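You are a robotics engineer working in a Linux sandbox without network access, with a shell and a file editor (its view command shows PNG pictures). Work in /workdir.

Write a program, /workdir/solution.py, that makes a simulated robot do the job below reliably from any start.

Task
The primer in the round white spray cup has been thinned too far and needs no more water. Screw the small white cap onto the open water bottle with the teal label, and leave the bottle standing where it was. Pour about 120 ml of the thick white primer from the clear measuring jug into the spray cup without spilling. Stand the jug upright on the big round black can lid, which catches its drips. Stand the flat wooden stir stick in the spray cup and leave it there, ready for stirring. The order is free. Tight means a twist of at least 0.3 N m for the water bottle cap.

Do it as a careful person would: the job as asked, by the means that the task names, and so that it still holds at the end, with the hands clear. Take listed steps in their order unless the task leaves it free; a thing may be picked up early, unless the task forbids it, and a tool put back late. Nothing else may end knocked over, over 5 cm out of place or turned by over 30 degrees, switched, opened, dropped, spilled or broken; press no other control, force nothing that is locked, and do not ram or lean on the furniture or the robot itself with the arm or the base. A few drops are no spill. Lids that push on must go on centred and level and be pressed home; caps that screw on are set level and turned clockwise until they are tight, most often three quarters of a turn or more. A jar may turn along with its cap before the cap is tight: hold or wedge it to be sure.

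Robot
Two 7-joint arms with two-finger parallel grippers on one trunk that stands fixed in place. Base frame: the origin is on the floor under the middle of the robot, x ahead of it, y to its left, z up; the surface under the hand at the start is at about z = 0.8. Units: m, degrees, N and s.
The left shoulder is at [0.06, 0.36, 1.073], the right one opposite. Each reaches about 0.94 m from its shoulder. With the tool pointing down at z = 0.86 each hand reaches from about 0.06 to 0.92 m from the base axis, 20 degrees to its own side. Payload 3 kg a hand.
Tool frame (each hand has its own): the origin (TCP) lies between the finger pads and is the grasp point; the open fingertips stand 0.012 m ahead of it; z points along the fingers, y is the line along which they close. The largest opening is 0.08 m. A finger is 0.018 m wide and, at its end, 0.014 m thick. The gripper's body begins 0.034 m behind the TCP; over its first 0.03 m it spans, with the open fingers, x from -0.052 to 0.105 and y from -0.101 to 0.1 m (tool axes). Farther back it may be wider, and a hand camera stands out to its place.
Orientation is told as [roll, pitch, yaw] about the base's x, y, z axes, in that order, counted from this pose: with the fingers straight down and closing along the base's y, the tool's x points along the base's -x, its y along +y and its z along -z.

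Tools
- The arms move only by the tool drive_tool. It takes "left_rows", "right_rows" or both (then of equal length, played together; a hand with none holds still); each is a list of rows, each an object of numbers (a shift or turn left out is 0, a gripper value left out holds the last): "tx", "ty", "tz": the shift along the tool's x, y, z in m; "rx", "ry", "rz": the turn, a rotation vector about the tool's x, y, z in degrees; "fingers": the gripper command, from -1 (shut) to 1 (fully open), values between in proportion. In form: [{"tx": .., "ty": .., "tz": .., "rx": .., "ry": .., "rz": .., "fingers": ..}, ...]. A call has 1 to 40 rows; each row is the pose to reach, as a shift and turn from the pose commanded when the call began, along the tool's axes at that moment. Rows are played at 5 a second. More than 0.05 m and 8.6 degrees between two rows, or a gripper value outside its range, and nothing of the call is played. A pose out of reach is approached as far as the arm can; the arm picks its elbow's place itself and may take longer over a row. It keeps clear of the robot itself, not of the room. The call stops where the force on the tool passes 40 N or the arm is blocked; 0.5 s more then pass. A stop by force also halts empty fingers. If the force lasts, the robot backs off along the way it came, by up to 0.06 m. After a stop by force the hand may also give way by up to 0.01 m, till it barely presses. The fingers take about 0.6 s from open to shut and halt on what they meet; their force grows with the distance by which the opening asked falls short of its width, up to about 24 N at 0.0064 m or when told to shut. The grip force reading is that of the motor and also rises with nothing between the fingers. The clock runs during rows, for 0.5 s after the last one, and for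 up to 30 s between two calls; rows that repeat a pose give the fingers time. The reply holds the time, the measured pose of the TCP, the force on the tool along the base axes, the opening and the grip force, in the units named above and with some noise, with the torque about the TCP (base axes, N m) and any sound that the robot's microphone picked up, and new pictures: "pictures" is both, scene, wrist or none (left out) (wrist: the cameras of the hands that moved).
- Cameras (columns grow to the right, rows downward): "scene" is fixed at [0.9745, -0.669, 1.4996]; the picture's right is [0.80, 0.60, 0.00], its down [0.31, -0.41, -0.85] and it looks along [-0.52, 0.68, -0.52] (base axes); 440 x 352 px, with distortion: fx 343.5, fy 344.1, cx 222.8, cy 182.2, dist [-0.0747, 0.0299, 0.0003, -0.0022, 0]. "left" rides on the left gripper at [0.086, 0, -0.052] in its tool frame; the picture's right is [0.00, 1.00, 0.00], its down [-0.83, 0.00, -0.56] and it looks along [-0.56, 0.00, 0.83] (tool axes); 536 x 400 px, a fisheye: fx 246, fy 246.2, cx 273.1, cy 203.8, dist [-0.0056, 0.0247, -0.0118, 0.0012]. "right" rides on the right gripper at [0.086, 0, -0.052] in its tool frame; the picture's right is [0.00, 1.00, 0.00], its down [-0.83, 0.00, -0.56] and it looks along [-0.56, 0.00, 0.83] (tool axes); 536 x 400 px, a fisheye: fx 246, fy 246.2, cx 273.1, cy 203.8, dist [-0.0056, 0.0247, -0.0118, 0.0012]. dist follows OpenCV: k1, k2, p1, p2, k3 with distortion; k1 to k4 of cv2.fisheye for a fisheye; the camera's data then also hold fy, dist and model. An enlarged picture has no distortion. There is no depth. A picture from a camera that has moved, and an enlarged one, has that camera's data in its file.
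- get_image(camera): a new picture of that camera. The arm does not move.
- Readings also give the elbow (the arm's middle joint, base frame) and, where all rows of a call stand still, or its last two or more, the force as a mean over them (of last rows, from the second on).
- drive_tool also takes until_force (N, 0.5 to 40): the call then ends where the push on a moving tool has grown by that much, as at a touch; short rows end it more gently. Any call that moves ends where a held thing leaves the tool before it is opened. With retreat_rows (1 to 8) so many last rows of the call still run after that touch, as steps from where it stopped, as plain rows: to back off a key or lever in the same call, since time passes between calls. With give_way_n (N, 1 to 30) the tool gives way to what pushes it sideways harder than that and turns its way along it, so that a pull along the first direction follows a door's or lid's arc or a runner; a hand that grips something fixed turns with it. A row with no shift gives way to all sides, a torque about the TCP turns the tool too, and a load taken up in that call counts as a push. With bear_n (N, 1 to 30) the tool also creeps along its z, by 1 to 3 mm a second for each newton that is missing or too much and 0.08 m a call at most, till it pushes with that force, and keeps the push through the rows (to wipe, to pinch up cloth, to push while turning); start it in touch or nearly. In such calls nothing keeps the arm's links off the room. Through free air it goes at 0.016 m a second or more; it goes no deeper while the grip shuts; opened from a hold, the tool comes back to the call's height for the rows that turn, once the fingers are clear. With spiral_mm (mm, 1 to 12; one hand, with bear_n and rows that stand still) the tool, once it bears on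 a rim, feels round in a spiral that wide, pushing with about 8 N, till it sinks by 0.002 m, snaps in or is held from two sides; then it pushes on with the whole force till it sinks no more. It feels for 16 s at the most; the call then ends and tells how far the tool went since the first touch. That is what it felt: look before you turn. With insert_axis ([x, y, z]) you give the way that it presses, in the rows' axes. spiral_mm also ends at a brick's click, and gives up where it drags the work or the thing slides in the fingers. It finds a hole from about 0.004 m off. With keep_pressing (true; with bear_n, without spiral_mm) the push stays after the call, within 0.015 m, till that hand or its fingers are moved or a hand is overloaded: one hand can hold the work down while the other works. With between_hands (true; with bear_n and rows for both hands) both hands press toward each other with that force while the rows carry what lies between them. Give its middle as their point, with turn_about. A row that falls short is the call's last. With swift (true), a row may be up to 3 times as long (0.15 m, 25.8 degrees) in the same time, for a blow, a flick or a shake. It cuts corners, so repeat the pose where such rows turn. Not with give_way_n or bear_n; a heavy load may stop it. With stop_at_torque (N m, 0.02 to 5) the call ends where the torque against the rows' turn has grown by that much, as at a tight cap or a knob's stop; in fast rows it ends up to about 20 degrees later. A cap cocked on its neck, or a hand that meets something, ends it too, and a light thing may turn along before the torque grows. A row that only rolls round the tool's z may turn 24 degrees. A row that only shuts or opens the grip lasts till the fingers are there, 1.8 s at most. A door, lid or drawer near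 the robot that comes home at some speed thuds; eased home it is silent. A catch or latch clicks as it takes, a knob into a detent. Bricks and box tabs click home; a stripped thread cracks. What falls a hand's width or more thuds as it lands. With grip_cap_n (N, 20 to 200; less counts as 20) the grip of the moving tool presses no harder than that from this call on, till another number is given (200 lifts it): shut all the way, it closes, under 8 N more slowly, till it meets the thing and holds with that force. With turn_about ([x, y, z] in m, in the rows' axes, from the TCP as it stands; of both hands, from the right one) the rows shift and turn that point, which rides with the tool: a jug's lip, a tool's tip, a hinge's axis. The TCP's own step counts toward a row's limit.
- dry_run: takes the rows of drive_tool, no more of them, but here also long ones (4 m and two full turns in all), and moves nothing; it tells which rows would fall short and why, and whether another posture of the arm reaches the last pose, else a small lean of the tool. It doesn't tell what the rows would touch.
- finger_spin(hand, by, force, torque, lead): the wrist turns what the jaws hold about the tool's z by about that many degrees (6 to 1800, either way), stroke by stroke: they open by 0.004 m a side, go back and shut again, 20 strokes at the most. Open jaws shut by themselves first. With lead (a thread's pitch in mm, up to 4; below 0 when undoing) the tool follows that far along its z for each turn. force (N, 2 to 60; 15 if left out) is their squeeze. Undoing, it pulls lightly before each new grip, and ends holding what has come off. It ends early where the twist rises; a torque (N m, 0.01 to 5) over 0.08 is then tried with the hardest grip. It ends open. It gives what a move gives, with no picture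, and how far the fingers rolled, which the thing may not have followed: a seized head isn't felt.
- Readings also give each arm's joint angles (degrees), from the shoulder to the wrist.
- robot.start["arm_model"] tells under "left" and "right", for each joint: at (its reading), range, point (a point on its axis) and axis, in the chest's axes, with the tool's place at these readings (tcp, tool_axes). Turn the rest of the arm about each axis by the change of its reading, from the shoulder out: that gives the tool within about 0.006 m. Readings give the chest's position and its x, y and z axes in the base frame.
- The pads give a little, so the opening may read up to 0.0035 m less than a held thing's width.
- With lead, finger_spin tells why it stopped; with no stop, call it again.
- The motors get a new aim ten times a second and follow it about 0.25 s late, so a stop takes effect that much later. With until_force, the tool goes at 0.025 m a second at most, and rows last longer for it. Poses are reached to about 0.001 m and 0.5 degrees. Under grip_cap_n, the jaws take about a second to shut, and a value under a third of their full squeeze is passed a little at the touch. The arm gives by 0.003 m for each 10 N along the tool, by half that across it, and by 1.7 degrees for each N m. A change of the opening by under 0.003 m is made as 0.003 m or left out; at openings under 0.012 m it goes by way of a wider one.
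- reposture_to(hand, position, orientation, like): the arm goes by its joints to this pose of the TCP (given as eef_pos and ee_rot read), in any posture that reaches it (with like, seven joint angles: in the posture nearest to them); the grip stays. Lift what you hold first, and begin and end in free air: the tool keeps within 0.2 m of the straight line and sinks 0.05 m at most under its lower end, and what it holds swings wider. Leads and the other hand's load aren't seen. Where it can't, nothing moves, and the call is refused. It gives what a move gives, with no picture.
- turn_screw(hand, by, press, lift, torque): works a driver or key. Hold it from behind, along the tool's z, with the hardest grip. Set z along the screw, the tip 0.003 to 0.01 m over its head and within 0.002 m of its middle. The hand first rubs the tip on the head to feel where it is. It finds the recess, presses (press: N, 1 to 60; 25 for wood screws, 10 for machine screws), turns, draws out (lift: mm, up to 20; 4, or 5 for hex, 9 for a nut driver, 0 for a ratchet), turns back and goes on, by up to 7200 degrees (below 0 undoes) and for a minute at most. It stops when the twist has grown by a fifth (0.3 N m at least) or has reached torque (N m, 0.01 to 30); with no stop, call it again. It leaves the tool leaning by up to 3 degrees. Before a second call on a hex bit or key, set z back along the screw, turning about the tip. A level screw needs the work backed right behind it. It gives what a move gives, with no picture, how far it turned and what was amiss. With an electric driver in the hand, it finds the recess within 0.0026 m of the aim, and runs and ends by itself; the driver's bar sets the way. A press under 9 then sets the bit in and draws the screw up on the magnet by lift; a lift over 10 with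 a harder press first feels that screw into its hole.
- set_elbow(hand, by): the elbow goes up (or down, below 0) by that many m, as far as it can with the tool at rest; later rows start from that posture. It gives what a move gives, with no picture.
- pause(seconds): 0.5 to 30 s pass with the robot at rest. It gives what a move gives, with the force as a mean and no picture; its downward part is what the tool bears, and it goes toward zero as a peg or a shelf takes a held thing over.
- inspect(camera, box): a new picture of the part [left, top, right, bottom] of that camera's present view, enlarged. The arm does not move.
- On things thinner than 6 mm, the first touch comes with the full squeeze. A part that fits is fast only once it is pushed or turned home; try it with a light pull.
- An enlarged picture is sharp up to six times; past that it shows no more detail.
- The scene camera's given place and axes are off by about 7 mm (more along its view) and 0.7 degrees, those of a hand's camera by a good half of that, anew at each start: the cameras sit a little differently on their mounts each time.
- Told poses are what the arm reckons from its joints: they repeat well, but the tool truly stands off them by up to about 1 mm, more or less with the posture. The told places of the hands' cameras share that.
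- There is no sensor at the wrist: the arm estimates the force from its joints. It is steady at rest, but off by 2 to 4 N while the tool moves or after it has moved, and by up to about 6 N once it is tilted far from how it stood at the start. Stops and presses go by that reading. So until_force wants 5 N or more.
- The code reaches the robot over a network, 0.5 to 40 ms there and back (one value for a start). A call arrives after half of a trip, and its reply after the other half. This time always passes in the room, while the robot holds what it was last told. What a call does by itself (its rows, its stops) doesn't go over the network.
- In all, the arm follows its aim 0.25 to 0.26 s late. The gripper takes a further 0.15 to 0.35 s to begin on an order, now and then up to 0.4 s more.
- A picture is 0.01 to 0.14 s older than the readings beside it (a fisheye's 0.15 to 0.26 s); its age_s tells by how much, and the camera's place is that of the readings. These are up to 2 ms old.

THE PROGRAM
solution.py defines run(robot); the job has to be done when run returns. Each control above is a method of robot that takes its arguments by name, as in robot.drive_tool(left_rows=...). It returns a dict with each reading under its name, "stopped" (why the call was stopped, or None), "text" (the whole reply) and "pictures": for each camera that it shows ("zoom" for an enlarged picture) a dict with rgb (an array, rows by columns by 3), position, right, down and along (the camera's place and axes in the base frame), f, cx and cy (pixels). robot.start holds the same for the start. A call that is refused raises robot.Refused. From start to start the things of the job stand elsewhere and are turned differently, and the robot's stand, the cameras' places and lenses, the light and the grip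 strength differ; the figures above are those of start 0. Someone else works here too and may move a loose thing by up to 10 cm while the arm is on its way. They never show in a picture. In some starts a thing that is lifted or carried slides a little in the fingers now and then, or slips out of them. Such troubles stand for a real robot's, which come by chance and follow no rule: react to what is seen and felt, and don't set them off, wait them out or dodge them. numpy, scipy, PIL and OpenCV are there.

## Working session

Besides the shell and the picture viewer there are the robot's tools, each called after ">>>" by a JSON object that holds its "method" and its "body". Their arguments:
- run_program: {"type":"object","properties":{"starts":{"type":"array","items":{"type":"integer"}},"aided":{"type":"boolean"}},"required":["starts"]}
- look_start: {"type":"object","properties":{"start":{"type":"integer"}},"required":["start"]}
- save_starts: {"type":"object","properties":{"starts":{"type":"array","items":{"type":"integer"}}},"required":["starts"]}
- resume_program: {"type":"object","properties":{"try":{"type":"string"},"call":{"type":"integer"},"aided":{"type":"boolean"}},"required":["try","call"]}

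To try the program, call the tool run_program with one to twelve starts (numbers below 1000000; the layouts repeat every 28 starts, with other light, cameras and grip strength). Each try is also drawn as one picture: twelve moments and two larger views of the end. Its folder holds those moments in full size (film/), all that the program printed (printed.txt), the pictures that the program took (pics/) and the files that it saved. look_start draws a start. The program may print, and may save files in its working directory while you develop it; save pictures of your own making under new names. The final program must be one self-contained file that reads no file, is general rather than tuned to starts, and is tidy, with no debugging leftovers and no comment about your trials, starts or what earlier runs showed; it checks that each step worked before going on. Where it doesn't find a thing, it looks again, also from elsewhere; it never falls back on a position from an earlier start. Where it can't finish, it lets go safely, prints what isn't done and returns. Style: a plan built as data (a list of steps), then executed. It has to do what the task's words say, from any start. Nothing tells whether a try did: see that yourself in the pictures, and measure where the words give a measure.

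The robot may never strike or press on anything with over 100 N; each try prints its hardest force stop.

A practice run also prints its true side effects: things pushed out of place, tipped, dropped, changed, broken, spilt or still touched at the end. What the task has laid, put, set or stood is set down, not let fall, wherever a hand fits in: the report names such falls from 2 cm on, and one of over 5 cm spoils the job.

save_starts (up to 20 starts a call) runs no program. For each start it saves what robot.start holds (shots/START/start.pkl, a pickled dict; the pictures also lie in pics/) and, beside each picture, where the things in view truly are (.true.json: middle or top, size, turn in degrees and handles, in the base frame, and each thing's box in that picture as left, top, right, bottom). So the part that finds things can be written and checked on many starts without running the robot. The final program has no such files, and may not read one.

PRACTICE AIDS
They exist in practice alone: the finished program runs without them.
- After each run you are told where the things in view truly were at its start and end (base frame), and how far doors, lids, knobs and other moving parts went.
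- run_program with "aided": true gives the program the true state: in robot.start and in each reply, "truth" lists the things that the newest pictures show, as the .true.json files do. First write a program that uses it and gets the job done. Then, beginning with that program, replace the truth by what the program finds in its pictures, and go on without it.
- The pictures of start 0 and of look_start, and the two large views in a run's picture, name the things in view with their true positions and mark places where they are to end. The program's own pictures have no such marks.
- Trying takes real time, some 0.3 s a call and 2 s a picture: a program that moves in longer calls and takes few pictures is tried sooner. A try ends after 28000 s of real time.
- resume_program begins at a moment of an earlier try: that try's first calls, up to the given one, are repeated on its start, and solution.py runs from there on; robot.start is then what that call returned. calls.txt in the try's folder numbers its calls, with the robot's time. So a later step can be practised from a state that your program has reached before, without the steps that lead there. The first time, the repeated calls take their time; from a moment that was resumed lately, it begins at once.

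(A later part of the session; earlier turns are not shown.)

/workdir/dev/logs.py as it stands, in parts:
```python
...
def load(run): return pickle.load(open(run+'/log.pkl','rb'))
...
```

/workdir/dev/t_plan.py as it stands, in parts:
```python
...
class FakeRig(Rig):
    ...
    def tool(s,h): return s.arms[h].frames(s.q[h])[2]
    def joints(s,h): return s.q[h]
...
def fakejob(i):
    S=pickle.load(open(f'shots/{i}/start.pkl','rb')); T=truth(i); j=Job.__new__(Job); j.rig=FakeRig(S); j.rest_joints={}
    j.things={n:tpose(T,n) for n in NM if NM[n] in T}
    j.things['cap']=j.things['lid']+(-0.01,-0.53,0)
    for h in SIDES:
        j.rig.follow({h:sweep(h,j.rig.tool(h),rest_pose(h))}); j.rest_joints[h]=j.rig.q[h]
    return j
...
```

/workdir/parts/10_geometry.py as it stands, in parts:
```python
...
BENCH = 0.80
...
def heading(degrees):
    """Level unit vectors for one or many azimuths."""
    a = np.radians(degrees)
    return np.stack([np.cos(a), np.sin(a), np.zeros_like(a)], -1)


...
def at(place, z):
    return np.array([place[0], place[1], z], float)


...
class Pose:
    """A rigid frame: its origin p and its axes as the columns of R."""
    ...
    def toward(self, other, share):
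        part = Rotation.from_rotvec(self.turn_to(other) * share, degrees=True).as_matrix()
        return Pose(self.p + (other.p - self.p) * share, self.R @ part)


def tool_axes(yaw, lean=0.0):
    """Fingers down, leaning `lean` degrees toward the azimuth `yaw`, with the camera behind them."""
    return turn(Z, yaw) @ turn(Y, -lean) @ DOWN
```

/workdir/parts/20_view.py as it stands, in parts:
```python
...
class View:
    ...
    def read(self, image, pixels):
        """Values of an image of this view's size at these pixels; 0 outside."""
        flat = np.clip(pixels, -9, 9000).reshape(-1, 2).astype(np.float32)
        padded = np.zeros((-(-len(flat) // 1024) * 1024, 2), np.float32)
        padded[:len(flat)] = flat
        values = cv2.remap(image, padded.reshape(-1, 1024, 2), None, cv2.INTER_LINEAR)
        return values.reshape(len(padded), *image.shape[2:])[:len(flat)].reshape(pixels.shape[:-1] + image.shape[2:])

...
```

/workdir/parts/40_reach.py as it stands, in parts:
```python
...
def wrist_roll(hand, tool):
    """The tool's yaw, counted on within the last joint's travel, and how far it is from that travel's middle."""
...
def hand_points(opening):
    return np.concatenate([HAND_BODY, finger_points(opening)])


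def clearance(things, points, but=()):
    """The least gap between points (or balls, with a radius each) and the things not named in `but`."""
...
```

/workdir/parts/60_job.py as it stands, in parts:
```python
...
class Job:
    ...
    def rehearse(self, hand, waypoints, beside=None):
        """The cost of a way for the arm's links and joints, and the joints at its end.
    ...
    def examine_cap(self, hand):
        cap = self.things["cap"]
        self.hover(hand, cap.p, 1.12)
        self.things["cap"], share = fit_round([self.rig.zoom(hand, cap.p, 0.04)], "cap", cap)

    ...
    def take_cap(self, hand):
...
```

```bash
cd /workdir && cat > dev/t_b.py <<'EOF'
exec(open('/workdir/dev/t_plan.py').read().split("if __name__=='__main__':\n  for i in map")[0])
j=fakejob(0); rig=j.rig; hand='right'
j.examine_cap(hand); print(j.take_cap(hand), wrist_roll(hand,rig.tool(hand)),np.degrees(rig.joints(hand)))
grasp=rig.tool(hand); points=hand_points(0.046)
for way in range(0,360,20):
  o=[]
  for far in (0.04,0.07,0.1):
    goal = grasp + far * heading(way)
    level = Pose(goal.p, tool_axes(wrist_roll(hand, goal)[0]))
    gap = min(clearance(j.things, grasp.toward(goal, share) @ points) for share in (0.3, 0.6, 1))
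    room = clearance(j.things, np.array([at(goal.p, BENCH)]), ["stick"])
    o.append('gap %.0f room %.0f r %.1f %.1f|'%(gap*1000,room*1000,j.rehearse(hand,[goal])[0],j.rehearse(hand,[goal,level])[0]))
  print(way,*o)
EOF
python dev/t_b.py; python - <<'EOF'
import json
for i in (0,5,21):
    print(i,[ (t['name'],t['centre'],t['size'],t['yaw']) for t in json.load(open(f'/workdir/shots/{i}/pics/000_scene.true.json'))['things']])
EOF
```

```text
-25 (-44.99994329023071, -105.01838051737961) [  5.6525  16.2255   3.9629 140.1121  28.8707  42.5181  29.9452]
0 gap 25 room 93 r 0.1 inf| gap 32 room 123 r 0.0 inf| gap 38 room 153 r 0.0 0.5|
20 gap 22 room 93 r 0.3 inf| gap 26 room 123 r 0.0 inf| gap 30 room 153 r 0.0 0.5|
40 gap 18 room 89 r 0.5 inf| gap 19 room 118 r 0.0 inf| gap 20 room 136 r 0.0 0.6|
60 gap 7 room 83 r 0.7 inf| gap 6 room 108 r 0.5 inf| gap 9 room 105 r 0.4 1.0|
80 gap -6 room 73 r 1.0 inf| gap -7 room 94 r inf inf| gap -11 room 84 r inf inf|
100 gap -16 room 61 r inf inf| gap -25 room 76 r inf inf| gap -30 room 85 r inf inf|
120 gap -21 room 48 r inf inf| gap -27 room 56 r inf inf| gap -26 room 72 r inf inf|
140 gap -23 room 34 r inf inf| gap -30 room 33 r inf inf| gap -30 room 45 r inf inf|
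160 gap -21 room 22 r inf inf| gap -30 room 8 r inf inf| gap -28 room 15 r inf inf|
180 gap -21 room 14 r inf inf| gap -28 room -13 r inf inf| gap -29 room -12 r inf inf|
200 gap -13 room 15 r inf inf| gap -25 room -9 r inf inf| gap -30 room -6 r inf inf|
220 gap -17 room 24 r inf inf| gap -29 room 15 r 1.0 inf| gap -28 room 23 r 0.6 inf|
240 gap -15 room 37 r 0.8 inf| gap -27 room 39 r 0.5 inf| gap -27 room 52 r 0.1 0.9|
260 gap -10 room 51 r 0.6 inf| gap -16 room 61 r 0.1 inf| gap -21 room 79 r 0.0 0.7|
280 gap 1 room 64 r 0.3 inf| gap 0 room 81 r 0.0 inf| gap -1 room 103 r 0.0 0.8|
300 gap 15 room 76 r 0.2 inf| gap 15 room 98 r 0.0 inf| gap 16 room 123 r 0.0 0.8|
320 gap 24 room 85 r 0.1 inf| gap 25 room 111 r 0.0 inf| gap 26 room 138 r 0.0 0.7|
340 gap 28 room 91 r 0.1 inf| gap 32 room 119 r 0.0 inf| gap 36 room 148 r 0.0 0.6|
0 [('water bottle', [0.386, -0.261, 0.899], [0.062, 0.062, 0.199], -81.0), ('measuring jug', [0.475, 0.018, 0.872], [0.173, 0.12, 0.145], 87.0), ('spray cup', [0.852, 0.028, 0.86], [0.131, 0.131, 0.119], 4.0), ('primer can lid', [0.48, 0.28, 0.804], [0.168, 0.168, 0.009], -90.0), ('stir stick', [0.338, 0.05, 0.802], [0.305, 0.028, 0.004], -97.0), ('water bottle cap', [0.47, -0.25, 0.805], [0.03, 0.03, 0.01], -90.0)]
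5 [('water bottle', [0.336, -0.233, 0.899], [0.062, 0.062, 0.199], 45.0), ('measuring jug', [0.364, -0.03, 0.872], [0.173, 0.12, 0.145], 81.0), ('spray cup', [0.611, -0.016, 0.86], [0.131, 0.131, 0.119], -76.0), ('primer can lid', [0.38, 0.18, 0.804], [0.168, 0.168, 0.009], -90.0), ('stir stick', [0.225, -0.115, 0.802], [0.305, 0.028, 0.004], 90.0)]
21 [('water bottle', [0.619, -0.373, 0.899], [0.062, 0.062, 0.199], 57.0), ('measuring jug', [0.574, 0.032, 0.872], [0.173, 0.12, 0.145], -92.0), ('spray cup', [0.859, 0.008, 0.86], [0.131, 0.131, 0.119], -149.0), ('primer can lid', [0.58, 0.28, 0.804], [0.168, 0.168, 0.009], -90.0), ('stir stick', [0.447, -0.19, 0.802], [0.305, 0.028, 0.004], 86.0), ('water bottle cap', [0.57, -0.25, 0.805], [0.03, 0.03, 0.01], -90.0)]
```

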